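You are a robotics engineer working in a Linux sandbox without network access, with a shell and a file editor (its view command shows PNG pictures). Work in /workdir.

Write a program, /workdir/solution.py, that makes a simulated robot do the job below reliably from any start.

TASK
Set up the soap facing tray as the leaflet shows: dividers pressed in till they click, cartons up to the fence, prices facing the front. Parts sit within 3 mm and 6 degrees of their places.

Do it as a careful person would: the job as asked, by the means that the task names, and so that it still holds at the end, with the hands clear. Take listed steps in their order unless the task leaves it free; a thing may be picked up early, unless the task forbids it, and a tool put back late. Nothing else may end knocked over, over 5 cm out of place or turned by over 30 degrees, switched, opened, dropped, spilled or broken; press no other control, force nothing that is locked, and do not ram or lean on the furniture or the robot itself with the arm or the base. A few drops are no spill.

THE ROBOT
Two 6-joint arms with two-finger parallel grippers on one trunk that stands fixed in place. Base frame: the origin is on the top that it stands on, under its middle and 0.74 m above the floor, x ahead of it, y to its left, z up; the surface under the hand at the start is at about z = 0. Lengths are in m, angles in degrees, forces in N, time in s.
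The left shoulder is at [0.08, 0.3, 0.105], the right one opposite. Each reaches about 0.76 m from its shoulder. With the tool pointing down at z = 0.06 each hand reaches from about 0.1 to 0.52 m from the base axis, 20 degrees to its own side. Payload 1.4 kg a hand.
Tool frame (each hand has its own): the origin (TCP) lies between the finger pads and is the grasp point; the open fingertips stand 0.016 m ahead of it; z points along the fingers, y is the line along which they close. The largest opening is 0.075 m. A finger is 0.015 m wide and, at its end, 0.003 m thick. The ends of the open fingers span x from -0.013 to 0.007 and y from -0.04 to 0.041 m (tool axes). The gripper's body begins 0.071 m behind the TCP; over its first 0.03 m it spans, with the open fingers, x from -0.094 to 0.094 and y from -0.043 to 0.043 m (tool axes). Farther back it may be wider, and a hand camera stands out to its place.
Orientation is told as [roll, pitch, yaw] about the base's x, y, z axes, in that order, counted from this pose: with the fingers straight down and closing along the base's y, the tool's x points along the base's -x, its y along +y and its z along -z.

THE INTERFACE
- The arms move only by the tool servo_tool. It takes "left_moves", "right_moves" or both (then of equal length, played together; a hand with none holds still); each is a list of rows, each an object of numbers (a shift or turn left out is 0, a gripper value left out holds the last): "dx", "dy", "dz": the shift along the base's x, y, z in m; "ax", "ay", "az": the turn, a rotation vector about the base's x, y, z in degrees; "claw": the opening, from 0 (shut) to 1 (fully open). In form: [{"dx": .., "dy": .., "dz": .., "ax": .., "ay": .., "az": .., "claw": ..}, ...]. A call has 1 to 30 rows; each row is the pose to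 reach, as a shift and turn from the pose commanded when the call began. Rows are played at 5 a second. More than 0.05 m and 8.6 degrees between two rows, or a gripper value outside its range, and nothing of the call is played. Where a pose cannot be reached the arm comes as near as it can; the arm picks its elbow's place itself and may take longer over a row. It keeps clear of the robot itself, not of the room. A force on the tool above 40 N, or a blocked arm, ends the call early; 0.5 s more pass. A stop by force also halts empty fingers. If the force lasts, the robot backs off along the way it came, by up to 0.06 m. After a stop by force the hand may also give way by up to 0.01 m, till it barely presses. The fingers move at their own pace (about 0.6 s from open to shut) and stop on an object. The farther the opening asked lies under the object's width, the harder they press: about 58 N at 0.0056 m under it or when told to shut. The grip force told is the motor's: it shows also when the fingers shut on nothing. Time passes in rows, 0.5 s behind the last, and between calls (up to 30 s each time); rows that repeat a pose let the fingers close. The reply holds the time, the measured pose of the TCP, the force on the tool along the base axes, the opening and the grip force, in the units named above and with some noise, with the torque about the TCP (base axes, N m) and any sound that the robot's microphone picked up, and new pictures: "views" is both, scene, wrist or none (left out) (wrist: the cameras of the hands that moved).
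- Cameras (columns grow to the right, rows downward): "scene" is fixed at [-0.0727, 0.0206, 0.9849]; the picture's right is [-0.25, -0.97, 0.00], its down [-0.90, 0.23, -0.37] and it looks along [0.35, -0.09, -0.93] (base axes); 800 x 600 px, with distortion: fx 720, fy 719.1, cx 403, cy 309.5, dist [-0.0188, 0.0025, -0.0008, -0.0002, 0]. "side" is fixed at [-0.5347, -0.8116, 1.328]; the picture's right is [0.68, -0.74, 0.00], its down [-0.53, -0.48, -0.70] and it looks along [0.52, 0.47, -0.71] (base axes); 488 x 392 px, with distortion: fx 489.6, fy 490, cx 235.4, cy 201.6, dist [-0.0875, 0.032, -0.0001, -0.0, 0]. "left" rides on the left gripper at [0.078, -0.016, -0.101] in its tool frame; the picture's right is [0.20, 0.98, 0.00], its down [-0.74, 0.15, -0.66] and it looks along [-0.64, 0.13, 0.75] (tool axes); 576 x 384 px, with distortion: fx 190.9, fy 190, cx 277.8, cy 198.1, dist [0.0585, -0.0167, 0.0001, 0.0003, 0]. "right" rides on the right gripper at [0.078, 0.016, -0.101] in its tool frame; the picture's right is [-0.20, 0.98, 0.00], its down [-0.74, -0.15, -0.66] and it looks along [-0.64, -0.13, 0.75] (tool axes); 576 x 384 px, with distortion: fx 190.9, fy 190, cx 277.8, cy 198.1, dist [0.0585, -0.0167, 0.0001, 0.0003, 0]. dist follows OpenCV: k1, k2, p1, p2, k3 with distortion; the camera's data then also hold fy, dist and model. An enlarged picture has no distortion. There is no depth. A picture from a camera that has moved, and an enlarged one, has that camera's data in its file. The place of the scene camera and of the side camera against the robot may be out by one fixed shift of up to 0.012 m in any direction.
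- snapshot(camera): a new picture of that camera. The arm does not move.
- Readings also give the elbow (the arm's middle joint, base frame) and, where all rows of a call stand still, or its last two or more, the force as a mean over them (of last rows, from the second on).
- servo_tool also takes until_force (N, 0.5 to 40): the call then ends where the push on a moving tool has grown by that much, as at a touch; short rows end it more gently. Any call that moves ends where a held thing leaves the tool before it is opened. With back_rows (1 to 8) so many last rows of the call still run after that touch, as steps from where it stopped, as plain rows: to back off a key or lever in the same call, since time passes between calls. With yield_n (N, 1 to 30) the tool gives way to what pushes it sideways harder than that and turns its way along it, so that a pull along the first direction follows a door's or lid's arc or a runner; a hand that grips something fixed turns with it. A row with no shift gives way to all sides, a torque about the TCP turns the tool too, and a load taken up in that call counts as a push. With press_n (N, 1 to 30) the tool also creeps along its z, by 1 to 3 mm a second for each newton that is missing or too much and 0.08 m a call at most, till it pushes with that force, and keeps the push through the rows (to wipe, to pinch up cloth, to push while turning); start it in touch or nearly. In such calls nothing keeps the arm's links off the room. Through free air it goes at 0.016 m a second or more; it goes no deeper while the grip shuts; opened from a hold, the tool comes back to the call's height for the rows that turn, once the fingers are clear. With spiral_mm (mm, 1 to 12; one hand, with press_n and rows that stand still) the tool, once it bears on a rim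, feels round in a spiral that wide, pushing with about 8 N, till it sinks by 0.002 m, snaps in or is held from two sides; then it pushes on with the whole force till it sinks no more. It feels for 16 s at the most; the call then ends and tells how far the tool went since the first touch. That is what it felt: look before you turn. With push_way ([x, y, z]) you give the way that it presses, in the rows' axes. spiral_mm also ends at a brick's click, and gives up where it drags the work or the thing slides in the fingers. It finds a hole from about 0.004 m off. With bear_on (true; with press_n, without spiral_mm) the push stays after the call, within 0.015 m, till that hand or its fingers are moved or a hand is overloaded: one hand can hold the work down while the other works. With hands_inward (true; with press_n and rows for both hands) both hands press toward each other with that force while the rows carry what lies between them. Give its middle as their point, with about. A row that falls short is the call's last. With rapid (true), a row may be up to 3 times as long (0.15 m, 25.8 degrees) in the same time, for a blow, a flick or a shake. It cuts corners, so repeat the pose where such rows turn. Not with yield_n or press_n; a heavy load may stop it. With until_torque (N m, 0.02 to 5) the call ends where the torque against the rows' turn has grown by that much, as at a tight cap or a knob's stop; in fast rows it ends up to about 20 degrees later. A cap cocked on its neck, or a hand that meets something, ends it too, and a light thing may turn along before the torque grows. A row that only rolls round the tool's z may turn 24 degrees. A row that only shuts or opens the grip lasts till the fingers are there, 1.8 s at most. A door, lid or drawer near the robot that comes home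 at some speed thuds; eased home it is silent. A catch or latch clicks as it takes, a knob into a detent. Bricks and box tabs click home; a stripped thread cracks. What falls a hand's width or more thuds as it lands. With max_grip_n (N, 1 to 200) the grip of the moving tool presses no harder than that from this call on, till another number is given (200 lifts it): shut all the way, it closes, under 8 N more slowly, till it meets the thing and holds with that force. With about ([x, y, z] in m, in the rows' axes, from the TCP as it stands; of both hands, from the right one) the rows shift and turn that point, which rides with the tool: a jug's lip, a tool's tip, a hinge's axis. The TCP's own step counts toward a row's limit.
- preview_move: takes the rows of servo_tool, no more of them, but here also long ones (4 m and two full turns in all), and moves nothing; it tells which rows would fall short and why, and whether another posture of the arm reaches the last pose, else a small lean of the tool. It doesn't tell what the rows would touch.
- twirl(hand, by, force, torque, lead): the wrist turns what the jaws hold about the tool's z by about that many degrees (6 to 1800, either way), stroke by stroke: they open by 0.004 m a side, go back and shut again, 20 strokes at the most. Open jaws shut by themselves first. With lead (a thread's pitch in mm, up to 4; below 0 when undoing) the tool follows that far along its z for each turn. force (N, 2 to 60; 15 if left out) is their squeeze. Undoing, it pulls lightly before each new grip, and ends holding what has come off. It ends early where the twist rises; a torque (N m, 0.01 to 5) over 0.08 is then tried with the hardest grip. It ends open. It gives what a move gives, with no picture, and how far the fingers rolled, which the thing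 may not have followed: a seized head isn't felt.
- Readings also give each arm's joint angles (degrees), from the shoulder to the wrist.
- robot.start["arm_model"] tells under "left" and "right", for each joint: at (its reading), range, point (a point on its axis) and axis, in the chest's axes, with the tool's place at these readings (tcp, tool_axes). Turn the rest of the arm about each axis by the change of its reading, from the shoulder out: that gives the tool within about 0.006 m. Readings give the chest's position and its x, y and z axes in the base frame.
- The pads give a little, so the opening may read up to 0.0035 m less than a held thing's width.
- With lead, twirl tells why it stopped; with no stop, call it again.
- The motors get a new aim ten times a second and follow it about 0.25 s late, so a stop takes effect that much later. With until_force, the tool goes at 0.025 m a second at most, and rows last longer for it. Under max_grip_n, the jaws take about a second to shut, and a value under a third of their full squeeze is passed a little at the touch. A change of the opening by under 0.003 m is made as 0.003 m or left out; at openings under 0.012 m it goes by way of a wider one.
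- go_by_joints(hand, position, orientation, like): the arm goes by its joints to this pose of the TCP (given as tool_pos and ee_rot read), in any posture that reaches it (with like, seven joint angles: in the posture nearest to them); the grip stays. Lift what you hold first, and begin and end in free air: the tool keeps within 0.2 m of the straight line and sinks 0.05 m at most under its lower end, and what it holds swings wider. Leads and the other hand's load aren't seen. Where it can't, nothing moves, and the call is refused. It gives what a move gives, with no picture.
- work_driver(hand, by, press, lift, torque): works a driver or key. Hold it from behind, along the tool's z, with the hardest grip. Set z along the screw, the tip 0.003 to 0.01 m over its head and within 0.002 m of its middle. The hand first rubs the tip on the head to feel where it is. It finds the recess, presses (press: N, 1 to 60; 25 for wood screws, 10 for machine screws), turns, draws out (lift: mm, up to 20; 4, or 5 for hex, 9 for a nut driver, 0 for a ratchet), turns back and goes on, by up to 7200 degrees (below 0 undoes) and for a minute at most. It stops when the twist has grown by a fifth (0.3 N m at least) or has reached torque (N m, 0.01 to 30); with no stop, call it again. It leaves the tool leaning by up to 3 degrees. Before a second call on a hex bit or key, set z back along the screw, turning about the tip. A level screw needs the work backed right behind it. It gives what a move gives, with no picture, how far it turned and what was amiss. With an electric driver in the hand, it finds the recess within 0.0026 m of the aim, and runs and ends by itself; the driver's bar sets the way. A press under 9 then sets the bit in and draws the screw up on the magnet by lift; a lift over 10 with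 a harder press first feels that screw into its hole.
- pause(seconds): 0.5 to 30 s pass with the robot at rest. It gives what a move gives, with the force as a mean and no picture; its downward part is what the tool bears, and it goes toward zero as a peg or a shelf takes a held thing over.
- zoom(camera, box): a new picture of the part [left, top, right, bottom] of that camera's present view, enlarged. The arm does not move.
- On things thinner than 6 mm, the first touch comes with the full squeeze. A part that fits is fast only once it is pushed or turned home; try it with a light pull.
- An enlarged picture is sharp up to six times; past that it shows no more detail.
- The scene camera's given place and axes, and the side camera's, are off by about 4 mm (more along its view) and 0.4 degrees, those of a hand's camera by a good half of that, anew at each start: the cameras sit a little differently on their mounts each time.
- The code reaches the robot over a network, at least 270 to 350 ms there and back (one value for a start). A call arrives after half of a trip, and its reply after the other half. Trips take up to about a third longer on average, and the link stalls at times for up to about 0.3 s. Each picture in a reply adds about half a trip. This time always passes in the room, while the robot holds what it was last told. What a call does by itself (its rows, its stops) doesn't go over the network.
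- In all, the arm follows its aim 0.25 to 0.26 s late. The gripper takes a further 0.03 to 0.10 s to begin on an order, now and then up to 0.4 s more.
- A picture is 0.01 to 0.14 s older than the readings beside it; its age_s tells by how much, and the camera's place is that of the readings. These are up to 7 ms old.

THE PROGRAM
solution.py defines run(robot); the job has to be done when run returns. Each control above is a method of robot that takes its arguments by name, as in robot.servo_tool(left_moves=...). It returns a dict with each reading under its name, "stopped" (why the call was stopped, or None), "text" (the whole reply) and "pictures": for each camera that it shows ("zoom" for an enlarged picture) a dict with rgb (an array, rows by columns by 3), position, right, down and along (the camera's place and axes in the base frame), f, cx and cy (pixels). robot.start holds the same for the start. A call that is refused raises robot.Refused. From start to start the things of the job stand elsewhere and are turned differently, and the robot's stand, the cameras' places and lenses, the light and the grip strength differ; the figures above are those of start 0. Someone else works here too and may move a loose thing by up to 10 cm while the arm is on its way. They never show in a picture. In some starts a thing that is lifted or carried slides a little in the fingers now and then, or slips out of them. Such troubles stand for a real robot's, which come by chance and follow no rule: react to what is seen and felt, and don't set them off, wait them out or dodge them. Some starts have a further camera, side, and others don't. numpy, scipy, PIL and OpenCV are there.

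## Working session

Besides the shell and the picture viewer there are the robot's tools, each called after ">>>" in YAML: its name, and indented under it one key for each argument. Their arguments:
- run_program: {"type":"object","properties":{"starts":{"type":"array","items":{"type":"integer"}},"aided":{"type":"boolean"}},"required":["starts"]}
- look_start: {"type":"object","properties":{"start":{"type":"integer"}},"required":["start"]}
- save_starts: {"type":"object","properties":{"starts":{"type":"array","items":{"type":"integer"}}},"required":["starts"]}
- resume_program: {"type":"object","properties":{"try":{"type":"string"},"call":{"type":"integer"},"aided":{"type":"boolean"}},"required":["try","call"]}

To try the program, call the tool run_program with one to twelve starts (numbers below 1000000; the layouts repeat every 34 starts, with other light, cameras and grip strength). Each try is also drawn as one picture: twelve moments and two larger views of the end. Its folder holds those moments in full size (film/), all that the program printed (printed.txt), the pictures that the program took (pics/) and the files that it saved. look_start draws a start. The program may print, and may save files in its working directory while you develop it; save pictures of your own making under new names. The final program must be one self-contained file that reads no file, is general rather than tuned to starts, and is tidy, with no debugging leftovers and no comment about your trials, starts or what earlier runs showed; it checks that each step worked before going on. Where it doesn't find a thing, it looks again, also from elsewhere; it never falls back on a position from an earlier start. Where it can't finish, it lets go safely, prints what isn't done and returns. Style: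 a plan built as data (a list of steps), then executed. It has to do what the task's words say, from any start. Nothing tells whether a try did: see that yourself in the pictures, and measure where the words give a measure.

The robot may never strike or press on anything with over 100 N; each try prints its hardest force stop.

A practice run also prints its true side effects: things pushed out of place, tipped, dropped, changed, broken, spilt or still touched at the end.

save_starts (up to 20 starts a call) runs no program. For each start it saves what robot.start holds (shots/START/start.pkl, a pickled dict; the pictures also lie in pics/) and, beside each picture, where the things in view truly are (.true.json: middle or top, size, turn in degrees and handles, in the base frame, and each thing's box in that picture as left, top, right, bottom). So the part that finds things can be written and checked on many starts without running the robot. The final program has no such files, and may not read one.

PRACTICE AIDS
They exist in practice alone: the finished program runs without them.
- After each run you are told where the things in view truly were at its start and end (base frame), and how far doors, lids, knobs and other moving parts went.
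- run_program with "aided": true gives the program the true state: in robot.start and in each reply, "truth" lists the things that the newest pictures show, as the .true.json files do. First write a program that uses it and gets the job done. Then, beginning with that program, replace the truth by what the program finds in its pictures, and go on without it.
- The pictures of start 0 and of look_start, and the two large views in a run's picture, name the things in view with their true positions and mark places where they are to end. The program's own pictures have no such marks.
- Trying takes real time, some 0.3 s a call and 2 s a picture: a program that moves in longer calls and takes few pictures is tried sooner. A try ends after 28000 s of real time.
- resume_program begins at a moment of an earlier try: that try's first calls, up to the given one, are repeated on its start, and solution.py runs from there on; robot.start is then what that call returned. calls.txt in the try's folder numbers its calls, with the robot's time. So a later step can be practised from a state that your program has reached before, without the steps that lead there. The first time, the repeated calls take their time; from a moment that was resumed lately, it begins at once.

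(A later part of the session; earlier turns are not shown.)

```bash
cd /workdir && cat src/e_find.py src/k_rig.py
```

```text
# ---------------------------------------------------------------- finding things by their colours

# Tones relative to the table's: paint, mean, spread.
SWATCHES = [
    ("table", (0, 0, 0), (0.15, 0.025, 0.045)), ("table", (-0.55, 0.02, 0.04), (0.3, 0.035, 0.07)),
    ("plate", (-0.1, -0.11, -0.26), (0.25, 0.04, 0.06)), ("plate", (-1.1, -0.1, -0.26), (0.5, 0.05, 0.08)),
    ("wood", (-0.05, 0.11, 0.16), (0.22, 0.035, 0.07)), ("wood", (-0.9, 0.23, 0.42), (0.35, 0.06, 0.13)),
    ("red", (-0.1, 0.42, 0.08), (0.25, 0.12, 0.1)), ("red", (-1.0, 0.8, 0.5), (0.35, 0.25, 0.2)),
    ("blue", (-0.3, -0.47, -0.85), (0.3, 0.12, 0.2)), ("blue", (-1.0, -0.42, -1.0), (0.35, 0.12, 0.22)),
    ("white", (0.36, -0.04, -0.13), (0.12, 0.03, 0.06)),
    ("pink", (0.29, 0.14, -0.13), (0.14, 0.05, 0.05)), ("pink", (-0.3, 0.25, 0.0), (0.3, 0.08, 0.08)),
    ("green", (0.12, -0.3, -0.05), (0.18, 0.08, 0.06)), ("green", (-0.45, -0.25, 0.1), (0.3, 0.1, 0.1)),
    ("yellow", (0.3, -0.01, 0.12), (0.1, 0.025, 0.06)),
    ("yellow", (0.2, 0.02, 0.36), (0.15, 0.03, 0.14)), ("yellow", (-0.35, 0.08, 0.58), (0.3, 0.05, 0.2))]
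CONFUSED = {"white": ("label",), "red": ("pink",), "pink": ("red", "label"), "yellow": ("wood", "label"), "green": ("label",)}
WORK_AREA = np.array([[0.03, -0.66], [0.72, 0.66]])


def pixel_grid(lo, hi, step):
    return np.mgrid[lo[0]:hi[0]:step, lo[1]:hi[1]:step].reshape(2, -1).T.astype(float)


def outline(view, thing, grow=0):
    """A mask of the pixels that the thing covers."""
    mask = np.zeros(view.size[::-1], np.uint8)
    for solid in thing.shape.solids:
        uv, ahead = view.project(apply(thing.pose, solid.corners))
        if ahead.min() > 0.01:
            cv2.fillConvexPoly(mask, cv2.convexHull(np.rint(uv * 16).astype(np.int32)), 1, cv2.LINE_8, 4)
    return cv2.dilate(mask, np.ones((2 * grow + 1,) * 2, np.uint8)) > 0


def telling(paint, normal):
    """Where the colour tells something: white in shade looks like the table."""
    return (paint != PAINT_NUMBER["unknown"]) & (~np.isin(paint, (PAINT_NUMBER["white"], PAINT_NUMBER["label"])) | (normal[:, 2] > 0.7))


class Survey:
    """How much each pixel of a view looks like each paint."""

    def __init__(self, view, known):
        self.view = view
        ground = view.at_height(pixel_grid((0, 0), view.size, 1), 0.02)[:, :2].reshape(*view.size, 2).swapaxes(0, 1)
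        self.open = ((ground > WORK_AREA[0]) & (ground < WORK_AREA[1])).all(2) & view.rgb.any(2)
        self.area, self.hidden = self.open.copy(), ~view.rgb.any(2)
        for thing in known:
            self.claim(thing)
        tones = tone(view.soft)
        middle = tones[self.open & (ground[..., 0] < 0.55) & (np.abs(ground[..., 1]) < 0.35 + abs(view.pose[1, 3]))][::7]
        for _ in range(2):
            middle = middle[np.abs(middle - np.median(middle, 0))[:, 1:].max(1) < 0.08]
        tones -= np.median(middle, 0)
        coarse = cv2.resize(tones, None, fx=0.125, fy=0.125, interpolation=cv2.INTER_NEAREST)
        bare = self.classify(coarse)["table"][..., None] ** 2
        blur = 0.045 * view.f / view.pose[2, 3] / 8
        light = cv2.GaussianBlur(coarse * bare, (0, 0), blur) / (cv2.GaussianBlur(bare, (0, 0), blur)[..., None] + 0.05)
        self.maps = self.classify(tones - cv2.resize(light * np.float32((0.5, 1, 1)), tuple(view.size)))
        m = self.maps
        m.update(black=m["plate"], label=m["white"] + m["plate"], pink=m["pink"] + 0.7 * m["red"],
                 red=m["red"] + 0.6 * m["pink"], wood=m["wood"] + 0.6 * m["red"] + 0.2 * m["yellow"])
        bare = cv2.erode((self.open & (m["table"] > 0.7)).astype(np.uint8), np.ones((9, 9), np.uint8))
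        count, patches, sizes, _ = cv2.connectedComponentsWithStats(bare)
        if count > 1:
            wide = np.isin(patches, 1 + np.flatnonzero(sizes[1:, 4] > 0.008 * sizes[1:, 4].max()))
            top = cv2.fillConvexPoly(np.zeros_like(bare), cv2.convexHull(cv2.findNonZero(wide.astype(np.uint8))), 1)
            self.area &= cv2.dilate(top, np.ones((15, 15), np.uint8)) > 0
            self.open &= self.area

    @staticmethod
    def classify(tones):
        likeness = {}
        for paint, mean, spread in SWATCHES:
            miss = cv2.transform(np.square((tones - np.float32(mean)) / np.float32(spread)), np.ones((1, 3), np.float32))
            likeness[paint] = likeness.get(paint, 0) + 1 / np.square(np.square(1 + miss / 6))
        total = sum(likeness.values()) + np.float32(1e-3)
        return {paint: v / total for paint, v in likeness.items()}

    def claim(self, thing):
        """Takes the pixels of a known thing out of the search."""
        mask = outline(self.view, thing, 1)
        self.open &= ~mask
        self.hidden |= mask

    def evidence(self, blur):
        """For each paint's number, its map with the claimed pixels taken out."""
        stack = np.zeros((len(PAINTS),) + self.open.shape, np.float32)
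        for paint, seen in self.maps.items():
            stack[PAINT_NUMBER[paint]] = cv2.GaussianBlur(np.where(self.open, seen, np.float32(0.25) * self.hidden), (0, 0), blur)
        return stack

    def seeds(self, paint, area, most):
        """The middles of the patches of a paint that could be a thing with that area seen from above."""
        size = np.sqrt(area) * self.view.f / self.view.pose[2, 3]
        seen = self.maps[paint] * self.open
        dense = cv2.GaussianBlur(seen, (0, 0), 0.35 * size) - 0.8 * cv2.blur(seen, (int(2.5 * size),) * 2)
        rows, columns = np.nonzero((dense == cv2.dilate(dense, np.ones((int(0.8 * size) | 1,) * 2))) & (dense > 0.03))
        return np.c_[columns, rows][np.argsort(-dense[rows, columns])[:most]].astype(float)

    def contrast(self, shape, pose, paint, stack, shifts):
        """For each shift in pixels: how much more of its paints there is on the shape than round it. And its area."""
        view = self.view
        corners = cv2.convexHull(view.project(apply(pose, shape.corners))[0].astype(np.float32))[:, 0]
        rim = 0.007 * view.f / view.pose[2, 3]
        step = max(1.0, np.sqrt((cv2.contourArea(corners) + rim * cv2.arcLength(corners, True)) / 450))
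        uv = pixel_grid(corners.min(0) - rim, corners.max(0) + rim, step)
        uv += (np.arange(len(uv))[:, None] * (0.618, 0.382) % 1 - 0.5) * step
        outward = unit(np.roll(corners, -1, 0) - corners)[:, ::-1] * (1, -1)
        uv = uv[(uv @ outward.T - (corners * outward).sum(1)).max(1) < rim]
        _, owner, paints, normal = cast(view, [Thing("", pose, shape)], uv)
        inside, ring = (owner == 0) & telling(paints, normal), owner < 0
        if inside.sum() < 5:
            return np.zeros(len(shifts)), 0.0
        weight = inside * np.maximum(np.bincount(paints, inside)[paints], 1) ** -0.3
        weight = weight / weight.sum() - 0.7 * ring / max(ring.sum(), 1)
        paints[ring] = PAINT_NUMBER[paint]
        u, v = (np.clip(np.rint(uv[:, k]).astype(int) + shifts[:, k, None], 0, view.size[k] - 1) for k in (0, 1))
        return stack[paints, v, u] @ weight, (owner == 0).sum() * step ** 2

    def match(self, shape, paint, rests, seed, stack, turns, stray=None):
        """The pose near a pixel in which the shape stands out best, and its contrast there."""
        view = self.view

        def best_of(seed, reach, poses):
            shifts = pixel_grid((-reach,) * 2, (reach + 0.1,) * 2, max(1.0, reach / 9)).round().astype(int)
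            results = []
            for pose in poses:
                middle = apply(pose, shape.middle)
                values, area = self.contrast(shape, moved(pose, view.at_height(seed, middle[2]) - middle), paint, stack, shifts)
                spot = seed + shifts[values.argmax()]
                results.append((values.max() * area ** 0.25, values.max(), spot, moved(pose, view.at_height(spot, middle[2]) - middle)))
            return max(results, key=lambda r: r[0])

        reach = (stray or 0.3 * norm(shape.hi - shape.lo)) * view.f / view.pose[2, 3]
        _, value, spot, pose = best_of(seed, reach, [turn(Z, yaw) @ rest for rest in rests for yaw in turns])
        if value > 0.1:
            nudges = np.linspace(-0.6, 0.6, 7) * (turns[1] - turns[0])
            _, value, spot, pose = best_of(spot, max(2, reach // 6), [turn(Z, a) @ pose for a in nudges])
        return pose, float(value)

    def unexplained(self, paint, things):
        """Where the paint shows although no known thing has it (above 0), and where the part surely is not (below 0)."""
        v, u = np.nonzero(self.hidden & self.area)
        depth, _, paints, _ = cast(self.view, things, np.c_[u, v].astype(float))
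        alike, against = np.zeros(self.open.shape, np.uint8), np.full(self.open.shape, 0.4, np.float32)
        alike[v, u] = np.isin(paints, [PAINT_NUMBER[p] for p in (paint, "unknown", *CONFUSED.get(paint, ()))])
        against[v, u] = np.where(self.view.pose[2, 3] + depth * self.view.rays(np.c_[u, v])[:, 2] > 0.028, 0.15, 0.4)
        known = (cv2.dilate(alike, np.ones((3, 3), np.uint8)) > 0) | ~self.area
        return self.maps[paint] * ~known, against * ~known


class Relief:
    """The height of whatever is known, all over the table."""

    CELL = 0.002

    def __init__(self, things):
        self.corner = WORK_AREA[0] - 0.2
        self.height = np.zeros(np.ceil((WORK_AREA[1] + 0.2 - self.corner) / self.CELL).astype(int), np.float32)
        for corners in sorted((apply(t.pose, s.corners) for t in things for s in t.shape.solids), key=lambda c: c[:, 2].max()):
            cells = np.rint(16 * (corners[:, :2] - self.corner) / self.CELL).astype(np.int32)[:, ::-1]
            cv2.fillConvexPoly(self.height, cv2.convexHull(np.ascontiguousarray(cells)), float(corners[:, 2].max()), cv2.LINE_8, 4)
        self.height = cv2.erode(self.height, np.ones((2, 2), np.uint8))

    def gaps(self, points):
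        """How far each set of points would have to sink to rest."""
        cells = np.clip(np.rint((points[..., :2] - self.corner) / self.CELL).astype(int), 0, np.array(self.height.shape) - 1)
        return np.sort(points[..., 2] - self.height[cells[..., 0], cells[..., 1]], -1)[..., 1]

    def settle(self, part, eye):
        """Moves a part along the line of sight until it rests. One that nearly lies flat on the table is laid flat; tells if so."""
        middle, faces = apply(part.pose, part.shape.middle), ConvexHull(part.shape.corners - part.shape.middle).equations
        faces = faces[faces[:, :3] @ part.pose[2, :3] < -np.cos(7 * DEG)]
        flat = len(faces) > 0 and self.gaps(apply(part.pose, part_skin(part.name)) * (1, 1, 0)) == 0
        tip = rot(cross(part.pose[:3, :3] @ faces[faces[:, 3].argmax(), :3], -Z)) if flat else np.eye(3)
        pose = shift(*middle) @ frame(tip) @ shift(*-middle) @ part.pose
        sink = self.gaps(apply(pose, part_skin(part.name)))
        flat = flat and abs(sink) < 0.012
        part.pose = moved(pose if flat else part.pose, (eye - middle) * np.clip(sink, -0.012, 0.012) / (eye - middle)[2] * (-1 if flat else -0.5))
        return flat


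def silhouette_scores(view, evidence, shape, poses):
    """The evidence that the shape covers at each pose."""
    spots = np.rint(16 * view.project(placed(poses, shape.corners))[0]).astype(np.int32)
    ends = np.cumsum([len(s.corners) for s in shape.solids])
    parts = [slice(end - len(s.corners), end) for s, end in zip(shape.solids, ends) if s.paint not in ("label", "unknown")]
    scores = []
    for uv in spots:
        lo, hi = np.maximum(uv.min(0) // 16, 0), np.maximum(uv.max(0) // 16 + 2, 0)
        window = evidence[lo[1]:hi[1], lo[0]:hi[0]]
        mask = np.zeros(window.shape, np.uint8)
        for part in parts if window.size else ():
            cv2.fillConvexPoly(mask, cv2.convexHull((uv[part] - 16 * lo).astype(np.int32)), 1, cv2.LINE_8, 4)
        scores.append(window[mask > 0].sum())
    return np.array(scores)


def likely_poses(view, evidence, relief, name, seed, most=8):
    """Poses of a part, any way up and on top of anything, whose outlines cover the evidence round a pixel; the best first."""
    rng, shape, skin_points, eye = np.random.default_rng(0), SHAPES[name], part_skin(name), view.pose[:3, 3]

    def scores_of(turned, middles):
        """Moves each middle along its line of sight until the part rests, then scores the poses."""
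        poses = np.tile(np.eye(4), (len(turned), 1, 1))
        poses[:, :3, :3] = turned
        for _ in range(3):
            poses[:, :3, 3] = middles - turned @ shape.middle
            gaps = relief.gaps(placed(poses, skin_points))
            middles = middles - (middles - eye) * (gaps / (middles - eye)[:, 2])[:, None]
        return poses, silhouette_scores(view, evidence, shape, poses) * (1 - np.abs(gaps) / 0.1 - 0.4 * (poses[:, 2, 3] - poses[:, 2, 3].min()))

    level = [(turn(Z, yaw) @ side)[:3, :3] for side in SIX_SIDES for yaw in np.arange(0, 360, 10) * DEG]
    turned = np.concatenate([level, Rotation.from_quat(rng.normal(size=(1200, 4))).as_matrix()])
    poses, scores = scores_of(turned, np.tile(view.at_height(seed, 0.02), (len(turned), 1)))
    best = np.r_[np.argsort(-scores[:len(level)])[:24], len(level) + np.argsort(-scores[len(level):])[:40]]
    poses, scores = poses[best], scores[best]
    tips = np.r_[np.tile((0, 0, 1), (24, 1)), np.ones((40, 3))]
    for spread in np.repeat((1, 0.7, 0.45, 0.25), 14):
        nudges = Rotation.from_rotvec(rng.normal(size=(len(poses), 3)) * tips * spread * 10 * DEG).as_matrix()
        new, values = scores_of(nudges @ poses[:, :3, :3], placed(poses, shape.middle[None])[:, 0] + rng.normal(size=(len(poses), 3)) * spread * (0.006, 0.006, 0))
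        poses, scores = np.where((values > scores)[:, None, None], new, poses), np.maximum(values, scores)
    chosen = []
    for k in np.argsort(-scores * (1.06 - 0.06 * tips[:, 0])):
        alike = (np.abs(np.diag(poses[k, :3, :3].T @ pose[:3, :3])).min() > 0.975 and norm(poses[k, :3, 3] - pose[:3, 3]) < 0.012 for _, pose in chosen)
        if scores[k] > 0.7 * scores.max() and not any(alike):
            chosen.append((scores[k], poses[k]))
    return chosen[:most]


class Clutter:
    """A map of how tall unknown things on the table may be, from what a view shows that is neither table nor kit."""

    CELL, TALLEST = 0.008, 0.12

    def __init__(self, survey=None):
        self.corner = WORK_AREA[0] - 0.1
        self.height = np.zeros(np.ceil((WORK_AREA[1] + 0.1 - self.corner) / self.CELL).astype(int))
        if survey:
            view = survey.view
            odd = cv2.morphologyEx(((survey.maps["table"] < 0.15) & ~survey.hidden).astype(np.uint8), cv2.MORPH_OPEN, np.ones((7, 7), np.uint8))
            odd = cv2.morphologyEx(odd, cv2.MORPH_CLOSE, np.ones((9, 9), np.uint8))
            cells = np.indices(self.height.shape).transpose(1, 2, 0) * self.CELL + self.corner
            standing = np.ones(self.height.shape, bool)
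            for z in np.arange(0.005, self.TALLEST, 0.01):
                uv = view.project(np.dstack([cells, np.full(self.height.shape, z)]))[0]
                u, v = np.clip(np.rint(uv).astype(int), 0, view.size - 1).transpose(2, 0, 1)
                standing &= (odd[v, u] > 0) & view.inside(uv)
                self.height += 0.01 * standing
        self.away = cv2.distanceTransform((self.height == 0).astype(np.uint8), cv2.DIST_L2, 3).clip(0, 100) * self.CELL
        self.height = cv2.dilate(self.height, np.ones((3, 3)))

    def cells(self, points):
        cells = np.clip(np.rint((points[..., :2] - self.corner) / self.CELL).astype(int), 0, np.array(self.height.shape) - 1)
        return cells[..., 0], cells[..., 1]

    def distance(self, points):
        return self.away[self.cells(points)]

    def price(self, points):
        """What it costs to put each set of points where something may be."""
        height = self.height[self.cells(points)]
        return np.minimum(60 * ((height - points[..., 2]) * (height > 0)).max(-1, initial=0), 3)

# ---------------------------------------------------------------- seeing and getting about

class Rig:
    """The two arms and the cameras, with what they know of the table."""

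    GRIP_DOUBT = np.array([1.1 * MM, 0.4 * MM, 0.9 * MM, 0.4 * DEG, 0.9 * DEG, 0.4 * DEG])
    SLIP_DOUBT = np.array([4 * MM, 0.3 * MM, 4 * MM, 0.3 * DEG, 6 * DEG, 0.3 * DEG])

    def __init__(self, robot):
        self.robot, self.world, self.clutter, self.clicked = robot, World(), Clutter(), False
        self.in_vain = Counter()
        self.arms = [Arm(self.call, robot.start, side) for side in ("left", "right")]
        self.scene = Camera(self.call, "scene", robot.start["pictures"]["scene"], lambda view: self.eye.pose)
        self.eye = Thing("eye", self.scene.whole.given, FIXTURES[0].shape)

    def call(self, name, **arguments):
        try:
            reply = getattr(self.robot, name)(**arguments)
        except self.robot.Refused as refusal:
            raise Trouble(f"{name} was refused: {refusal}") from refusal
        logcall(name, arguments, reply)  #DBG
        self.clicked |= any(sound in reply["text"].partition("heard:")[2] for sound in ("snap", "click"))
        for arm in self.arms:
            arm.read(reply)
        return reply

    @property
    def tray(self):
        return self.world.named("tray")[0]

    def other(self, arm):
        return self.arms[arm is self.arms[0]]

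    def bodies(self):
        """The robot's own parts as things. Loads are brought to where their hands are."""
        for arm in self.arms:
            if arm.load:
                arm.load.pose = arm.pose @ arm.grip
        return [thing for arm in self.arms for thing in arm.body()]

    # -- moving

    def mover(self, arm, opening=None):
        self.bodies()
        things = [t for t in self.world.things if t is not arm.load] + self.other(arm).body()
        return Mover(arm, things, max(arm.opening, opening or 0), arm.load, arm.grip)

    def swing(self, arm, q, opening=None):
        if np.abs(q - arm.q).max() > 1.5 * DEG or opening is not None:
            arm.follow(np.linspace(arm.q, q, 12), opening=opening)

    def rise(self, arm):
        """Takes the hand up to where it can travel."""
        q = self.mover(arm).raised(arm.q)
        if q is None:
            raise Trouble(f"the {arm.side} hand finds no way up")
        self.swing(arm, q)
        if not arm.in_step:
            arm.jump(q)

    def back_off(self, arm):
        """Takes a hand straight out of a tight place: upwards or, if it is empty, along its fingers."""
        mover, options = self.mover(arm), []
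        for way in [Z] + [-arm.pose[:3, 2]] * (arm.load is None):
            poses = np.array([moved(arm.pose, way * d) for d in np.arange(0, 0.091, 0.01)])
            q, margin = arm.joints(poses)
            room = mover.room(q[:1 + np.cumprod(margin[1:] > -DEG).sum()])
            last = min([*np.flatnonzero(room > 0.008), len(room) - 1])
            options.append((room[:last + 1].min() + min(room[last], 0.008) + 0.001 * way[2], last, poses[last]))
        _, last, pose = max(options, key=lambda option: option[0])
        if last:
            arm.line(pose, free=False)

    def travel(self, arm, q, opening=None):
        """Goes up and across to a high posture."""
        self.rise(arm)
        for posture in self.mover(arm, opening).way(arm.q, q):
            self.swing(arm, posture, opening)

    def come_over(self, arm, T, opening=None):
        """Travels to high above a pose."""
        q, margin = arm.joints(T)
        q = self.mover(arm, opening).raised(q) if margin > 0 else None
        if q is None:
            raise Trouble(f"the {arm.side} hand cannot come over its goal")
        self.travel(arm, q, opening)

    def come_down(self, arm, T):
        q, margin = arm.joints(T)
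        if margin < -DEG or not self.mover(arm).is_clear(arm.q, q, spare=4 * MM):
            raise Trouble(f"the {arm.side} hand has no free way down")
        self.swing(arm, q)

    def rest_posture(self, arm):
        """Out of the scene camera's way; but a load stays over the table."""
        foot, swing = arm.chain.points[0] * (1, 1, 0), (30 if arm.load else 105) * DEG * arm.sign
        return arm.chain.solve(shift(*foot) @ turn(Z, swing) @ frame(rot(-30 * DEG * Y) @ TOOL_DOWN, (0.25, 0, 0.25)))

    def park(self, arm):
        if not arm.parked:
            self.travel(arm, self.rest_posture(arm))
            arm.parked = True

    # -- the hand cameras

    def look(self, arm, target=None, doubt=None, zoom=2.2):
        """Learns from a hand picture where the hand and its load are; and the target, if its place has a doubt.

        Tells whether the picture shows the load and the target."""
        save_case(self, arm, target, doubt, zoom)  #DBG
        cover, grip = arm.offset.expect(arm.q), arm.grip
        self.bodies()
        held, targets = [arm.load] * bool(arm.load), [target] * bool(target)
        spots = corners_of(held + targets)
        near = np.linalg.norm(spots - arm.pose[:3, 3], axis=1)
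        spots = spots[near < near.min() + 0.11]
        view = arm.camera.close_up(np.vstack([spots + d for d in (-0.008, 0.008)]), zoom, anew=True)
        arm.grip = arm.first_grip
        hand = self.bodies()[2 * self.arms.index(arm)]
        things = self.world.things + [hand] + self.other(arm).body()
        marks = [t for t in self.world.things if t not in (*held, target, self.other(arm).load) and t.name != "leaflet"
                 and view.inside(view.project(t.corners)[0]).mean() > (0.1 if t.name == "tray" else 0.3)]
        marks = sorted(marks, key=lambda t: (t.name != "tray", norm(t.place - hand.place)))[:4]
        freedoms = [flat_freedom([t], t.doubt, t.doubt / norm(t.shape.hi[:2]), 0.3 * MM) for t in marks if t.name != "tray"]
        freedoms += [Freedom(targets, shift(*target.place), doubt)] if doubt is not None else []
        freedoms += [Freedom(held, hand.pose, self.SLIP_DOUBT if arm.unsure else self.GRIP_DOUBT)] if held else []
        freedoms += [Freedom([view, hand] + held, shift(*hand.place), cover)]
        fit = Fit([view], things, marks + targets + held, freedoms, tries=10)
        shares = [best_fit(view, [t for t in things if t is not target], target, ASTRAY_DOUBT) if t.astray else fit.share(t) for t in targets]
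        shares += [self.check_grip(arm, view, things, hand, fit.share(t)) for t in held]
        loglook(self, arm, view, things, fit, min(shares) > 0.4)  #DBG
        if min(shares) <= 0.4:
            fit.undo()
            arm.grip = grip
            return False
        for t in marks:
            t.pose = fit.before.get(t, t.pose)
        if doubt is not None:
            target.doubt = min(target.doubt, 0.8 * MM)
        arm.offset.learn(hand.pose, fit.doubt(freedoms[-1]))
        if held:
            arm.grip = inv(hand.pose) @ arm.load.pose
        return True

    def check_grip(self, arm, view, things, hand, share):
        """Takes a new grip for true if the load has clearly slid in the fingers. Gives the share of its edges that show."""
        for wider in (1, 3):
            fit = Fit([view], things, [arm.load], [Freedom([arm.load], hand.pose, wider * self.SLIP_DOUBT)], tries=12 * wider)
            trace('   slip?', round(share, 2), round(fit.share(arm.load), 2), np.round(fit.freedoms[0].change * (1e3, 1e3, 1e3, 57, 57, 57), 1))  #DBG
            if fit.share(arm.load) > max(share + 0.15, 0.55) and wider * norm(fit.freedoms[0].value) > 0.4:
                trace('SLID')  #DBG
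                arm.first_grip = inv(hand.pose) @ arm.load.pose
                return fit.share(arm.load)
            fit.undo()
            if share > 0.5:
                break
        return share

    def must_see(self, arm, target=None, doubt=None):
        """Looks, and once more with a wider view and wider doubts if it has to."""
        if not (self.look(arm, target, doubt) or self.look(arm, target, None if doubt is None else 10 * doubt, zoom=1.4)):
            self.world.suspects.add(target)
            names = " and the ".join(t.name for t in (arm.load, target) if t)
            raise Trouble(f"the {arm.side} camera does not show the {names} as expected")

    def fit_mount(self, arm, views):
        """Finds how the camera sits on the hand, from the outline of the open fingers."""
        fingers = Thing("fingers", shift(0, 0, 1), Shape([s for side in SIDES for s in finger_solids(side, arm.opening, 0)]))
        for view in views:
            view.pose = fingers.pose @ arm.given_mount
        fit = Fit(views, [fingers], [fingers], [Freedom(views, views[0].pose, [2 * MM] * 3 + [0.25 * DEG] * 3)], tries=10)
        trace('mount', arm.side, round(fit.share(fingers), 2), np.round(gap(arm.given_mount, inv(fingers.pose) @ views[0].pose) * 1000, 1))  #DBG
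        if fit.share(fingers) > 0.3:
            arm.mount = inv(fingers.pose) @ views[0].pose

    # -- the scene camera

    def level(self):
        """Finds the scene camera's height and tilt from the sizes that known things have in its pictures."""
        views = [view for _, _, view in self.scene.kept]
        things = [t for t in self.world.things if t.name != "leaflet"]
        freedoms = [flat_freedom([t], 0.004, 0.01) for t in things]
        tilt = Freedom(views + [self.eye], shift(*self.tray.place), (0, 0, 0.012, 0.5 * DEG, 0.5 * DEG, 0))
        for _ in range(2):
            Fit(views, self.world.things + self.bodies(), things, freedoms + [tilt], pitch=8, reach=5)
            trace('level', np.round(tilt.change * 1000, 1))  #DBG
            freedoms = [flat_freedom([t], 0.004, 0.01) for t in things]
            tilt = Freedom(views + [self.eye], shift(*self.tray.place), (0, 0, 0.006, 0.3 * DEG, 0.3 * DEG, 0))

    def survey(self):
        """With the arms out of the way: checks the things' places, and searches for those that have none."""
        view, bodies = self.scene.shot(), self.bodies()
        self.world.review(self.scene, view, bodies, [arm.load for arm in self.arms])
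        if not self.world.is_complete():
            self.clutter = Clutter(self.world.search(self.scene, view, bodies))

    def lookout(self, arm, place, lean, roll):
        """Brings the hand high over a place, or as near to it as it can come."""
        out = (place - arm.chain.points[0]) * (1, 1, 0)
        place = place - unit(out) * max(0, norm(out) - 0.4)
        T = shift(*place) @ turn(Z, heading(out)) @ turn(Y, -lean * DEG) @ turn(Z, roll * DEG) @ frame(TOOL_DOWN)
        self.travel(arm, arm.joints(T)[0], None if arm.load else Arm.FULL)

    def search_below(self, arm):
        known = list(self.world.things)
        self.world.search(arm.camera, arm.camera.shot().from_above(), self.bodies())
        for thing in set(self.world.things) - set(known):
            thing.doubt = 5 * MM

    def look_for(self, name, count=1):
        """Goes round the table with the hand cameras until so many things of this name have been found; twice at the most."""
        for (x, y, roll), arm in product(LOOKOUTS, self.arms):
            if len(self.world.named(name)) < count and self.in_vain[name] < 2:
                self.park(self.other(arm))
                self.lookout(arm, np.array([x, y * arm.sign, 0.2]), 18, roll * arm.sign)
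                self.search_below(arm)
        if len(self.world.named(name)) < count:
            self.in_vain[name] += 1
            raise Trouble(f"the {name} is nowhere in sight")

    def begin(self):
        """Clears the view, finds the things, and lets each hand camera find its bearings on the tray."""
        for arm in self.arms:
            arm.jump(arm.chain.solve(moved(arm.pose, (-0.04, 0, 0.09, 0, -25 * DEG, 0))))
            self.fit_mount(arm, [arm.camera.close_up(apply(arm.pose, FINGERTIPS), anew=True)])
            self.swing(arm, self.rest_posture(arm))
            arm.parked = True
        self.survey()
        self.look_for("tray")
        self.level()
        for arm in self.arms:
            self.park(self.other(arm))
            for ahead, aside, height, lean, roll in BEARINGS:
                self.lookout(arm, self.tray.place + (ahead, aside * arm.sign, height), lean, roll)
                self.look(arm, self.tray, zoom=1.3)


# Where a hand goes to search the table (x, y, roll), and to see the tray (its offsets from the tray, lean, roll).
LOOKOUTS = [(0.35, 0.4, 0), (0.33, 0.15, 0), (0.33, 0.3, 90), (0.33, 0.3, -90), (0.22, 0.1, -100), (0.24, 0.42, 100)]
BEARINGS = [(-0.06, 0.03, 0.2, 25, 0), (-0.05, 0.07, 0.16, 20, 40), (-0.03, 0, 0.15, 25, -35)]
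FINGERTIPS = np.array([[x, y, z] for x, z in ((6, 18), (-50, -32), (8, -32)) for y in (-52, 52)]) * MM
```

```bash
cd /workdir && cat src/m_job.py dev/t_survey.py dev/fake.py
```

```text
# ---------------------------------------------------------------- the job

class Job(Hands):
    """Works through a plan. Whether a step is done is judged anew from what the cameras show after every move."""

    TRIES, REFITS = 12, 3

    def __init__(self, robot):
        super().__init__(robot)
        self.steps, self.done, self.tries, self.refits = [], {}, Counter(), Counter()

    def seat(self, step):
        return self.tray.pose @ shift(*np.array(step[1]) * MM)

    def occupant(self, step):
        """The part that stands at the step's place, well or badly."""
        near = [t for t in self.world.named(step[0]) if norm(t.place[:2] - self.seat(step)[:2, 3]) < 0.015]
        return near[0] if near else None

    def misfit(self, step):
        """How far the step's part is off its place; infinite if it is not in its seat."""
        part = self.occupant(step) if self.world.named("tray") else None
        if part is None or part.astray or any(arm.load is part for arm in self.arms):
            return np.inf
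        if part.kind == "divider" and self.world.is_fast(part):
            return 0.0
        seats = [self.seat(step) @ T for T in [UPRIGHT] + ALIKE[part.kind]]
        off = min((strays(part, seat) for seat in seats if is_near(part.pose, seat)), default=np.inf)
        return max(off, 0.01) if part.kind == "divider" else off

    def is_done(self, step):
        """A part has to come well within its tolerance; after that it is left alone unless it gets near the limit."""
        self.done[step] = self.misfit(step) < (2.5 if self.done.get(step) else 1.8) * MM
        return self.done[step]

    def check_seating(self, step):
        """A part that has just been put in, but does not show where its guides would hold it, must be sitting on them."""
        part = self.occupant(step) if self.misfit(step) < np.inf and not self.done.get(step) else None
        if part and not self.world.is_fast(part) and off_guides(part.kind, part.pose, self.seat(step)) > 2.6 * MM:
            trace('ON GUIDES', part.name, off_guides(part.kind, part.pose, self.seat(step)))  #DBG
            part.astray, part.doubt = True, 3 * MM

    def next_step(self):
        """The first step that is not done, leaving out those whose part is in its seat and cannot be bettered."""
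        return next((step for step in self.steps if not self.is_done(step)
                     and (self.misfit(step) == np.inf or self.refits[step] < self.REFITS)), None)

    def route(self, step):
        """The legs that bring the step nearer to being done. What has fallen on the tray goes first."""
        self.look_for("tray")
        placed = [self.occupant(other) for other in self.steps if other != step and self.misfit(other) < 0.01]
        self.look_for(step[0], 1 + sum(part.name == step[0] for part in placed))
        loose = [t for t in self.world.things if t.kind in HOLDS and t not in placed]
        held = [arm.load for arm in self.arms if arm.load]
        fallen = [t for t in self.world.seated() if t.astray and t in loose]
        parts = held or fallen + [t for t in loose if t.name == step[0] and self.occupant(step) in (None, t) and t not in fallen]
        planners = [Planner(self.arms, self.world.things, self.clutter, self.tried, part, self.seat(step), eager) for part in parts for eager in (False, True)]
        for planner in sorted(planners, key=lambda p: (p.part not in fallen, p.eager, p.eager or p.direct[0], norm(p.part.place - self.seat(step)[:3, 3]))):
            price, legs = planner.route(loose) if planner.part.name == step[0] else planner.put_away()
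            if legs:
                trace('route', round(price, 1), legs[0].part.name, np.round(legs[0].part.place, 3), [(leg.arm.side, np.round(leg.tool[:3, 1:], 2).T.tolist()) for leg in legs], 'last' if legs[-1].is_last else np.round(legs[-1].to[:3, 3], 3), 'in place' * legs[0].in_place, 'EAGER' * planner.eager)  #DBG
                return legs
        self.world.suspects.update(parts)
        raise Trouble(f"no hand can bring the {step[0]} to its place")

    def regroup(self):
        """Clears the view and looks at the table."""
        for _ in range(3):
            try:
                self.withdraw()
                return self.survey()
            except Trouble as trouble:
                trace('TROUBLE', trouble)  #DBG
                print(f"While drawing back: {trouble}.")
        raise Trouble("the hands cannot get clear")

    def farthest_first(self, stage):
        """Of parts that are alike, the one with the longest way goes first: it has the choice, and empty slots to rest in."""
        parts = self.world.named(stage[0][0])
        if not parts or any(step[0] != stage[0][0] for step in stage):
            return stage
        return sorted(stage, key=lambda step: -sum(norm(t.place - self.seat(step)[:3, 3]) for t in parts))

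    def work_through(self, plan):
        self.regroup()
        for stage in plan:
            self.steps += self.farthest_first(stage)
            while step := self.next_step():
                self.tries[step] += 1
                self.refits[step] += self.misfit(step) < np.inf
                trace('=====', step, self.tries[step], round(_tm.time() - _T0))  #DBG
                save_state(self)  #DBG
                if self.tries[step] > self.TRIES:
                    raise Trouble(f"the {step[0]} cannot be brought to its place")
                try:
                    self.go(self.route(step))
                except Trouble as trouble:
                    trace('TROUBLE', trouble)  #DBG
                    print(f"At the {step[0]}: {trouble}.")
                self.regroup()
                self.check_seating(step)

    def finish(self):
        """Sets down whatever is still held, and takes the hands clear."""
        for _ in range(3):
            try:
                self.withdraw()
                for part in [arm.load for arm in self.arms if arm.load]:
                    legs = Planner(self.arms, self.world.things, self.clutter, self.tried, part, part.pose).put_away()[1]
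                    if legs:
                        self.go(legs)
                        self.withdraw()
                return
            except Trouble as trouble:
                print(f"While finishing: {trouble}.")


def run(robot):
    job = Job(robot)
    try:
        job.begin()
        job.work_through(PLAN)
    except Trouble as trouble:
        print(f"Giving up: {trouble}.")
    job.finish()
    for step in (step for stage in PLAN for step in stage if not job.is_done(step)):
        print(f"Not done: the {step[0]} at {step[1]} mm on the tray.")
"""t_survey.py 'run state call [forget name ...]'"""
from fake import *
run,state,call,*lost=sys.argv[1].split(); R=Replay(run,int(call)); J=offline(run,int(state),robot=R)
for a in J.arms: a.load=None
for k in lost:
    n,x,y=k.split(','); J.world.forget(min(J.world.named(n.replace('_',' ')),key=lambda t:norm(t.place[:2]-(float(x),float(y)))))
if not J.world.backdrop:
    first=min(int(l.split()[0]) for l in open(f'/workdir/runs/{run}/texts.txt') if 'snapshot' in l[:20] and 'scene' in l[:60])
    K=offline(run,min(int(os.path.basename(f)[:-4]) for f in glob.glob(f'/workdir/runs/{run}/states/[0-9]*.pkl')),robot=Replay(run,first))
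    K.world.search(K.scene,K.scene.shot(),K.bodies()); J.world.backdrop=K.world.backdrop
t0=time.time(); J.survey(); print(round(time.time()-t0,1),'s',R.zooms,'zooms')
ims=[]
for t in J.world.things:
    if t.astray:
        print(t.name,np.round(t.place,4),np.round(t.pose[2,:3],2))
        v=J.scene.close_up(t.corners,6); ims.append(overlay(v,J.world.things,[t]))
v=J.scene.close_up(J.tray.corners); ims.append(overlay(v,J.world.things,[t for t in J.world.things if t.name!='tray']))
mont(ims,'/workdir/v/a.png',2,.7)
"""Offline stand-in for the scene camera, from the saved tiles."""
from lib import *
def dec(p): return {**p,'rgb':cv2.imdecode(p['rgb'],1)}
class FakeCam:
    def __init__(s,n):
        D=s.D=pickle.load(open(f'/workdir/parked/{n}.pkl','rb')); s.scene=dec(D['scene']); s.zooms=0
        s.start={**D['start'],'pictures':{c:dec(p) for c,p in D['start']['pictures'].items()}}
        v=View(s.scene); s.k=k=3.2; s.big=cv2.resize(v.rgb,None,fx=k,fy=k,interpolation=cv2.INTER_CUBIC); s.f=v.f*k; s.c=(v.c+.5)*k-.5
        for p in D['tiles']:
            t=View(dec(p)); r=s.f/t.f; M=np.array([[r,0,s.c[0]-r*t.c[0]],[0,r,s.c[1]-r*t.c[1]]])
            w=cv2.warpAffine(t.rgb,M,s.big.shape[1::-1],flags=cv2.INTER_CUBIC); m=np.zeros(t.rgb.shape[:2],np.uint8); m[20:-20,20:-20]=1
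            m=cv2.warpAffine(m,M,s.big.shape[1::-1],flags=cv2.INTER_NEAREST)>0; s.big[m]=w[m]
    def snapshot(s,camera): return {'pictures':{'scene':s.scene},'stopped':None}
    def zoom(s,camera,box):
        s.zooms+=1; l,t,r,b=box; z=800/(r-l); p={k:v for k,v in s.scene.items() if k not in('dist','fy')}
        p['f']=s.scene['f']*z; p['cx']=(s.scene['cx']+.5-l)*z-.5; p['cy']=(s.scene['cy']+.5-t)*z-.5; q=p['f']/s.f
        p['rgb']=cv2.warpAffine(s.big,np.array([[q,0,p['cx']-q*s.c[0]],[0,q,p['cy']-q*s.c[1]]]),(800,int((b-t)*z)),flags=cv2.INTER_CUBIC)
        return {'pictures':{'zoom':p},'stopped':None}
class Replay(FakeCam):
    """the scene snapshot of a run at a call, with the zooms that followed it"""
    class Refused(Exception): pass
    def __init__(s,run,call):
        L={int(l.split()[0]):l for l in open(f'/workdir/runs/{run}/texts.txt')}
        call=min(k for k in L if k>=call and 'snapshot' in L[k][:20]); s.scene=picture_of(run,call); s.zooms=0
        v=View(s.scene); s.k=k=3.5; s.big=cv2.resize(v.rgb,None,fx=k,fy=k,interpolation=cv2.INTER_CUBIC); s.f=v.f*k; s.c=(v.c+.5)*k-.5
        while ' zoom ' in L.get(call+1,'') and 'scene' in L[call+1][:60]:
            call+=1; t=View(picture_of(run,call)); r=s.f/t.f; M=np.array([[r,0,s.c[0]-r*t.c[0]],[0,r,s.c[1]-r*t.c[1]]])
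            w=cv2.warpAffine(t.rgb,M,s.big.shape[1::-1],flags=cv2.INTER_CUBIC); m=np.zeros(t.rgb.shape[:2],np.uint8); m[10:-10,10:-10]=1
            m=cv2.warpAffine(m,M,s.big.shape[1::-1],flags=cv2.INTER_NEAREST)>0; s.big[m]=w[m]
    def snapshot(s,camera): return {**FakeCam.snapshot(s,camera),'text':''}
    def zoom(s,camera,box): return {**FakeCam.zoom(s,camera,box),'text':''}
```

```bash
cd /workdir && cat src/l_skill.py
```

```text
# ---------------------------------------------------------------- handling parts

# For each kind: the grip (N); the heights over its seat (m) at which it meets its guides and at which it is surely
# between them; how closely it is aimed (m); and along which of its own axes its seat does not hold it.
Handling = namedtuple("Handling", "grip entry inside aim loose")
HANDLING = {"divider": Handling(200, 0.0141, 0.0092, 0.0005, (0, 0, 0)), "fence": Handling(200, 0.017, 0.0125, 0.0006, (0, 0, 0)),
            "ticket": Handling(40, 0.0153, 0.0108, 0.0005, (1, 0, 0)), "sled": Handling(200, 0.004, 0.0025, 0.0003, (0, 1, 0)),
            "carton": Handling(22, 0.0, 0.003, 0.0007, (1, 1, 0))}
# Where to aim on one try after another, in steps of twice the aim's tolerance.
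SEARCH = [(0, 0), (0, 0), (1, 1), (-1, -1), (1, -1), (-1, 1), (2, 0), (-2, 0), (0, 2), (0, -2)]
# A carton comes down in the middle of the room that its lane has: how far behind its place, and how high over it (m).
LANE_DESCENT = [(0.01, 0.062), (0.007, 0.034), (0.006, 0.008)]
PINCH = np.array([[x, y, z] for x, z in ((0, 14), (-12, -10), (12, -10)) for y in (-15, 15)]) * MM


def box_corners(shape):
    return np.array([[x, y, z] for x in (shape.lo[0], shape.hi[0]) for y in (shape.lo[1], shape.hi[1]) for z in (shape.lo[2], shape.hi[2])])


def resting_doubt(part, by):
    """The covariance of a part's shifts and turns where it rests. A plate in a slot can also lean."""
    if part.astray:
        return np.diag(np.square(ASTRAY_DOUBT * by / (4 * MM)))
    cover = np.diag(np.square([by, by, 0.3 * MM, 0.2 * DEG, 0.2 * DEG, by / 0.045]))
    if part.kind in ("divider", "fence"):
        length = part.pose[:3, np.argmax(part.shape.hi)]
        cover[3:, 3:] += np.outer(length, length) * (1.5 * DEG) ** 2
    return cover


def levelled(pose, seat, loose=(1, 1, 0)):
    """The pose as level as a seat, and off it only along the seat's loose axes."""
    d = gap(UPRIGHT, inv(seat) @ pose)
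    return seat @ moved(UPRIGHT, np.r_[d[:3] * loose, 0, 0, d[5] * loose[0] * loose[1]])


def strays(part, seat):
    """How far a part is off its seat in the ways that the seat leaves to it. A degree counts as half a millimetre."""
    d = gap(UPRIGHT, inv(seat) @ part.pose)
    return max(norm(d[:3] * HANDLING[part.kind].loose), abs(d[5]) / DEG * 0.5 * MM)


def off_guides(kind, pose, seat):
    """How far a part seems to be off its seat, on the level, in the ways that the seat holds it."""
    return norm((inv(seat) @ pose)[:2, 3] * np.subtract(1, HANDLING[kind].loose[:2]))


class Hands(Rig):
    """Takes parts, hands them over and puts them in. Grasps stay in `tried` unless they have worked."""

    def __init__(self, robot):
        super().__init__(robot)
        self.tried = []

    def close_on(self, leg):
        arm, part, arm.leg = leg.arm, leg.part, leg
        arm.set_fingers(0.0, max_grip_n=HANDLING[part.kind].grip)
        trace('closed', arm.opening, leg.width)  #DBG
        if not leg.width - 0.0035 < arm.opening < leg.width + 0.003:
            self.world.suspects.add(part)
            raise Trouble(f"the {arm.side} fingers did not close on the {part.name}")
        off = gap(np.eye(4), inv(part.pose @ leg.tool) @ arm.pose)
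        arm.load, arm.unsure, part.astray = part, part.astray or self.other(arm).unsure and self.other(arm).load is part, False
        arm.grip = arm.first_grip = inv(leg.tool @ moved(np.eye(4), off * (1, 0, 1, 0, 1, 0)))

    def let_go(self, arm, pose):
        """Opens the fingers and draws them off the part, which comes to rest at this pose."""
        arm.load.pose, arm.load = pose, None
        arm.set_fingers(opened(arm.leg.width, Planner.RELEASE), max_grip_n=200)
        arm.line(moved(arm.pose, Z * (arm.leg.depth + 0.014)), free=False)

    def leave(self, arm, pose):
        """Lets go of a part that is to be taken again, and looks where it has come to rest."""
        part = arm.load
        arm.relax()
        self.let_go(arm, moved(pose, gap(pose, arm.pose @ arm.grip) * (1, 1, 0, 0, 0, 1)))
        self.must_see(arm, part, resting_doubt(part, 1.2 * MM))

    def make_out(self, arm, part):
        """Looks at a part from high above. One that lies otherwise than was thought needs a new plan."""
        thought = part.pose
        if part.astray and not self.look(arm, part, resting_doubt(part, 1.3 * part.doubt), zoom=3):
            self.world.forget(part)
            self.search_below(arm)
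            raise Trouble(f"the {part.name} does not lie as it seemed to")
        if part.astray:
            part.astray = not Relief([t for t in self.world.things if t is not part]).settle(part, arm.pose[:3, 3])
            part.doubt = 2 * MM
        self.must_see(arm, part, resting_doubt(part, 1.3 * part.doubt))
        trace('made out', part.astray, np.round(gap(thought, part.pose) * 1000, 1))  #DBG
        if norm(gap(thought, part.pose)[3:]) > 12 * DEG:
            raise Trouble(f"the {part.name} lies another way than it seemed to")

    def take(self, leg):
        """Grasps a part where it rests, and lifts it unless it is only to be shifted."""
        arm, part = leg.arm, leg.part
        hover = max(leg.rise_in, leg.depth + 0.01)
        self.tried.append((arm, part.kind, part.pose @ leg.tool))
        self.park(self.other(arm))
        self.come_over(arm, moved(part.pose @ leg.tool, Z * hover), opened(leg.width, leg.gap))
        self.make_out(arm, part)
        self.come_down(arm, moved(part.pose @ leg.tool, Z * hover))
        self.must_see(arm, part, resting_doubt(part, 1.2 * part.doubt))
        tool = part.pose @ leg.tool
        arm.line(moved(tool, Z * (leg.depth + 0.004)))
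        arm.trim(moved(tool, Z * (leg.depth + 0.004)), PINCH, np.tile((1, 1, 0.3), (len(PINCH), 1)), 0.0012)
        arm.line(tool, free=False)
        arm.trim(tool, PINCH, np.ones_like(PINCH), 0.0015, most=2, free=False)
        trace('at grasp', np.round(gap(arm.pose, tool) * 1000, 1))  #DBG
        if norm(gap(arm.pose, tool)[:3]) > 0.0045:
            raise Trouble(f"something keeps the {arm.side} fingers from the {part.name}")
        if leg.depth < 0.005:
            arm.drop(0.003)
        self.close_on(leg)
        if not leg.in_place:
            arm.line(moved(arm.pose, Z * leg.rise_in), free=False)
        self.tried.pop()

    def hand_over(self, giving, taking):
        """Passes the part from one hand to the other in the air."""
        giver, taker, part = giving.arm, taking.arm, giving.part
        self.travel(giver, giver.joints(giving.to @ inv(giver.grip))[0])
        self.must_see(giver)
        self.tried.append((taker, part.kind, taking.to @ taking.tool))
        self.travel(taker, taker.joints(part.pose @ taking.tool @ shift(0, 0, -0.05))[0], opened(taking.width, 0.007))
        for back in (taking.depth + 0.008, 0):
            self.look_across(taker, giver)
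            taker.line(part.pose @ taking.tool @ shift(0, 0, -back))
            taker.trim(part.pose @ taking.tool @ shift(0, 0, -back), PINCH, np.ones_like(PINCH), 0.001)
        self.close_on(taking)
        giver.load = None
        giver.set_fingers(opened(giving.width, 0.006), max_grip_n=200)
        giver.line(giver.pose @ shift(0, 0, -0.05))
        self.must_see(taker)
        self.tried.pop()

    def look_across(self, taker, giver):
        """Lets one hand's camera find the part that the other holds."""
        self.bodies()
        part, cover = giver.load, giver.offset.expect(giver.q)
        giver.load = None
        try:
            self.must_see(taker, part, cover + np.diag(self.GRIP_DOUBT ** 2))
            giver.offset.learn(part.pose @ inv(giver.grip), cover / 2)
            giver.grip = inv(giver.pose) @ part.pose
        finally:
            giver.load = part

    def square(self, arm, tool, enough):
        """Trims the hand towards a pose, with most care for the tilt of its load."""
        middle = apply(tool, arm.grip[:3, 3])
        keys = apply(inv(tool), middle + 0.06 * np.array([X, -X, Y, -Y]))
        arm.trim(tool, keys, np.tile((0.6, 0.6, 1), (4, 1)), enough, 4)

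    def aim(self, arm, pose, enough):
        """Trims the hand until a drop will bring the lower corners of its load to their places at this pose."""
        corners = box_corners(arm.load.shape)
        corners = corners[corners @ pose[2, :3] < 0]
        keys = np.vstack([corners, corners.mean(0), corners.mean(0) + 0.04 * pose[2, :3]])
        weights = np.array([(1, 1, 0)] * 4 + [(0, 0, 3), (0.25, 0.25, 0)])
        return arm.trim(pose @ inv(arm.grip), apply(arm.grip, keys), weights, enough, 8, drop=True)

    def height(self, arm, seat):
        """How high the load is over a seat."""
        return (arm.pose @ arm.grip)[2, 3] - seat[2, 3]

    def enter(self, arm, seat, holder):
        """Gets the load between its guides. Where it lands on their rim, it is lifted and aimed anew."""
        rule = HANDLING[arm.load.kind]
        for count, aside in enumerate(SEARCH):
            mark = moved(seat @ shift(*np.multiply(aside, 2 * rule.aim), 0), Z * max(rule.entry - 0.001, 0))
            self.must_see(arm, holder)
            self.square(arm, arm.over(mark @ inv(arm.grip), 0.007), 0.0012)
            left = self.aim(arm, mark, rule.aim)
            arm.drop(self.height(arm, seat) - min(rule.inside, rule.entry) + 0.0035)
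            trace('dropped', count, round(left * 1000, 2), np.round(gap(seat, arm.pose @ arm.grip) * 1000, 1), arm.force)  #DBG
            if self.height(arm, seat) > rule.entry + 0.007:
                break
            if self.height(arm, seat) > rule.inside:
                arm.push(7 if rule.entry > 0.01 else 3)
                if rule.entry > 0.01 and self.height(arm, seat) < rule.inside - 0.002:
                    return
                arm.relax()
                trace('pushed', np.round(gap(seat, arm.pose @ arm.grip) * 1000, 1), arm.force)  #DBG
            if self.height(arm, seat) < rule.inside:
                return
            arm.drop(self.height(arm, mark) - 0.007)
        raise Trouble(f"the {arm.load.name} does not go between its guides")

    def lower(self, arm, seat):
        """Takes the load down between deep guides until it rests."""
        if self.height(arm, seat) > 0.005:
            arm.line(arm.over(seat @ inv(arm.grip), 0.003), free=False)
        if any(HANDLING[arm.load.kind].loose):
            self.aim(arm, seat, 0.0008)
        arm.drop(self.height(arm, seat) + 0.0035)
        trace('down', np.round(gap(seat, arm.pose @ arm.grip) * 1000, 1), arm.force)  #DBG
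        if self.height(arm, seat) > 0.006 or off_guides(arm.load.kind, arm.pose @ arm.grip, seat) > 0.004:
            raise Trouble(f"the {arm.load.name} sticks in its guides")

    def slide(self, arm, seat):
        """Shifts the load to its place, in the ways that its seat leaves to it."""
        part, pose = arm.load, arm.pose @ arm.grip
        goal = moved(pose, np.r_[gap(levelled(pose, seat, HANDLING[part.kind].loose), seat)[:3], gap(pose, seat)[3:] * (part.kind == "carton")])
        corners = box_corners(part.shape)
        corners = corners[corners @ seat[2, :3] < 0]
        if strays(Thing(part.name, pose), seat) > 0.9 * MM:
            arm.trim(goal @ inv(arm.grip), apply(arm.grip, corners), np.tile((1, 1, 0.45), (4, 1)), 0.0008, 5, free=False)
        trace('slid', np.round(gap(UPRIGHT, inv(seat) @ pose) * 1000, 1), np.round(gap(UPRIGHT, inv(seat) @ arm.pose @ arm.grip) * 1000, 1))  #DBG

    def press(self, arm):
        """Pushes the load down harder and harder until it clicks, each time with less of the torque that was felt."""
        rest, lever, torque = arm.aim, arm.pose[:3, :3] @ arm.grip[:3, 3], np.zeros(3)
        for force in (16, 19, 21, 23, 25, 27):
            if not self.clicked:
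                arm.push(force, torque - cross(lever, Z * force), rest)
                felt = (arm.torque - cross(lever, arm.force)) * (1, 1, 0)
                trace('press', force, np.round(torque, 2), arm.force, np.round(felt, 2), np.round(arm.pose[:3, 3] * 1000, 1))  #DBG
                torque = np.clip(torque + 0.7 * felt, -0.8, 0.8)

    def bring_over(self, leg):
        """Carries the load to just above its guides; gives its seat."""
        arm, holder, local = leg.arm, leg.holder, inv(leg.holder.pose) @ leg.to
        way = LANE_DESCENT if leg.part.kind == "carton" else [(0, HANDLING[leg.part.kind].entry + 0.007)]

        def tool(behind, height):
            return holder.pose @ shift(0, behind, height) @ local @ inv(arm.grip)

        high = way[0][0], leg.rise_out + 0.004
        self.park(self.other(arm))
        self.come_over(arm, tool(*high))
        self.must_see(arm, holder, None if holder is self.tray else resting_doubt(holder, 1.5 * MM))
        self.come_down(arm, tool(*high))
        if len(way) > 1:
            self.square(arm, tool(*high), 0.0015)
        for spot in [spot for spot in way[:-1] if spot[1] < high[1]] + way[-1:]:
            arm.line(tool(*spot), 0.006)
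            miss = gap(tool(*spot) @ arm.grip, arm.pose @ arm.grip)
            trace('descent', spot, np.round(miss * 1000, 1), arm.force)  #DBG
            if miss[2] > 0.006 or norm(miss[:2]) > 0.008:
                raise Trouble(f"something is in the way of the {leg.part.name}")
        return holder.pose @ local

    def put_in(self, leg):
        """Brings the load down into its seat and lets go. A divider is pressed in if that is its last place."""
        arm, part, rule = leg.arm, leg.part, HANDLING[leg.part.kind]
        self.tried.append((arm, part.kind, leg.to @ leg.tool))
        seat = leg.to if leg.in_place else self.bring_over(leg)
        self.clicked = False
        if not leg.in_place:
            self.enter(arm, seat, leg.holder)
            if rule.entry > 0.01:
                self.lower(arm, seat)
        if not leg.is_last:
            self.leave(arm, seat)
        else:
            if part.kind == "divider":
                self.press(arm)
                self.world.fast += [inv(self.tray.pose) @ seat] * self.clicked
            arm.relax()
            if any(rule.loose):
                self.slide(arm, seat)
            self.let_go(arm, levelled(arm.pose @ arm.grip, seat, rule.loose))
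            trace('RESULT', part.name, self.clicked, np.round(gap(UPRIGHT, inv(seat) @ part.pose) * 1000, 1))  #DBG
            if part.kind == "divider" and not self.clicked:
                raise Trouble("the divider has not clicked")
        self.tried.pop()

    def put_down(self, leg):
        """Sets the load down on a free spot of the table."""
        arm, hover = leg.arm, moved(leg.to, Z * leg.rise_out)
        self.tried.append((arm, leg.part.kind, leg.to @ leg.tool))
        self.come_over(arm, hover @ inv(arm.grip))
        self.look(arm)
        self.come_down(arm, hover @ inv(arm.grip))
        self.look(arm)
        arm.line(arm.over(leg.to @ inv(arm.grip), 0.005))
        arm.drop(self.height(arm, leg.to) + 0.004)
        self.leave(arm, leg.to)
        self.tried.pop()

    def go(self, legs):
        """Moves a part along a route."""
        if not legs[0].arm.load:
            self.take(legs[0])
        if len(legs) > 1:
            self.hand_over(*legs)
        (self.put_in if legs[-1].holder else self.put_down)(legs[-1])

    def withdraw(self):
        """From wherever they are, and with what they still hold, takes both hands out of the way."""
        for arm in sorted(self.arms, key=lambda arm: arm.load is not None):
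            if not arm.in_step:
                arm.relax()
            if arm.has_lost:
                print(f"The {arm.load.name} has slipped out of the {arm.side} hand.")
                self.world.forget(arm.load)
                arm.load = None
            if arm.shut and not arm.load:
                arm.set_fingers(opened(max(arm.opening, arm.leg.width), 0.005), max_grip_n=200)
            if not arm.parked:
                self.back_off(arm)
                self.park(arm)
```

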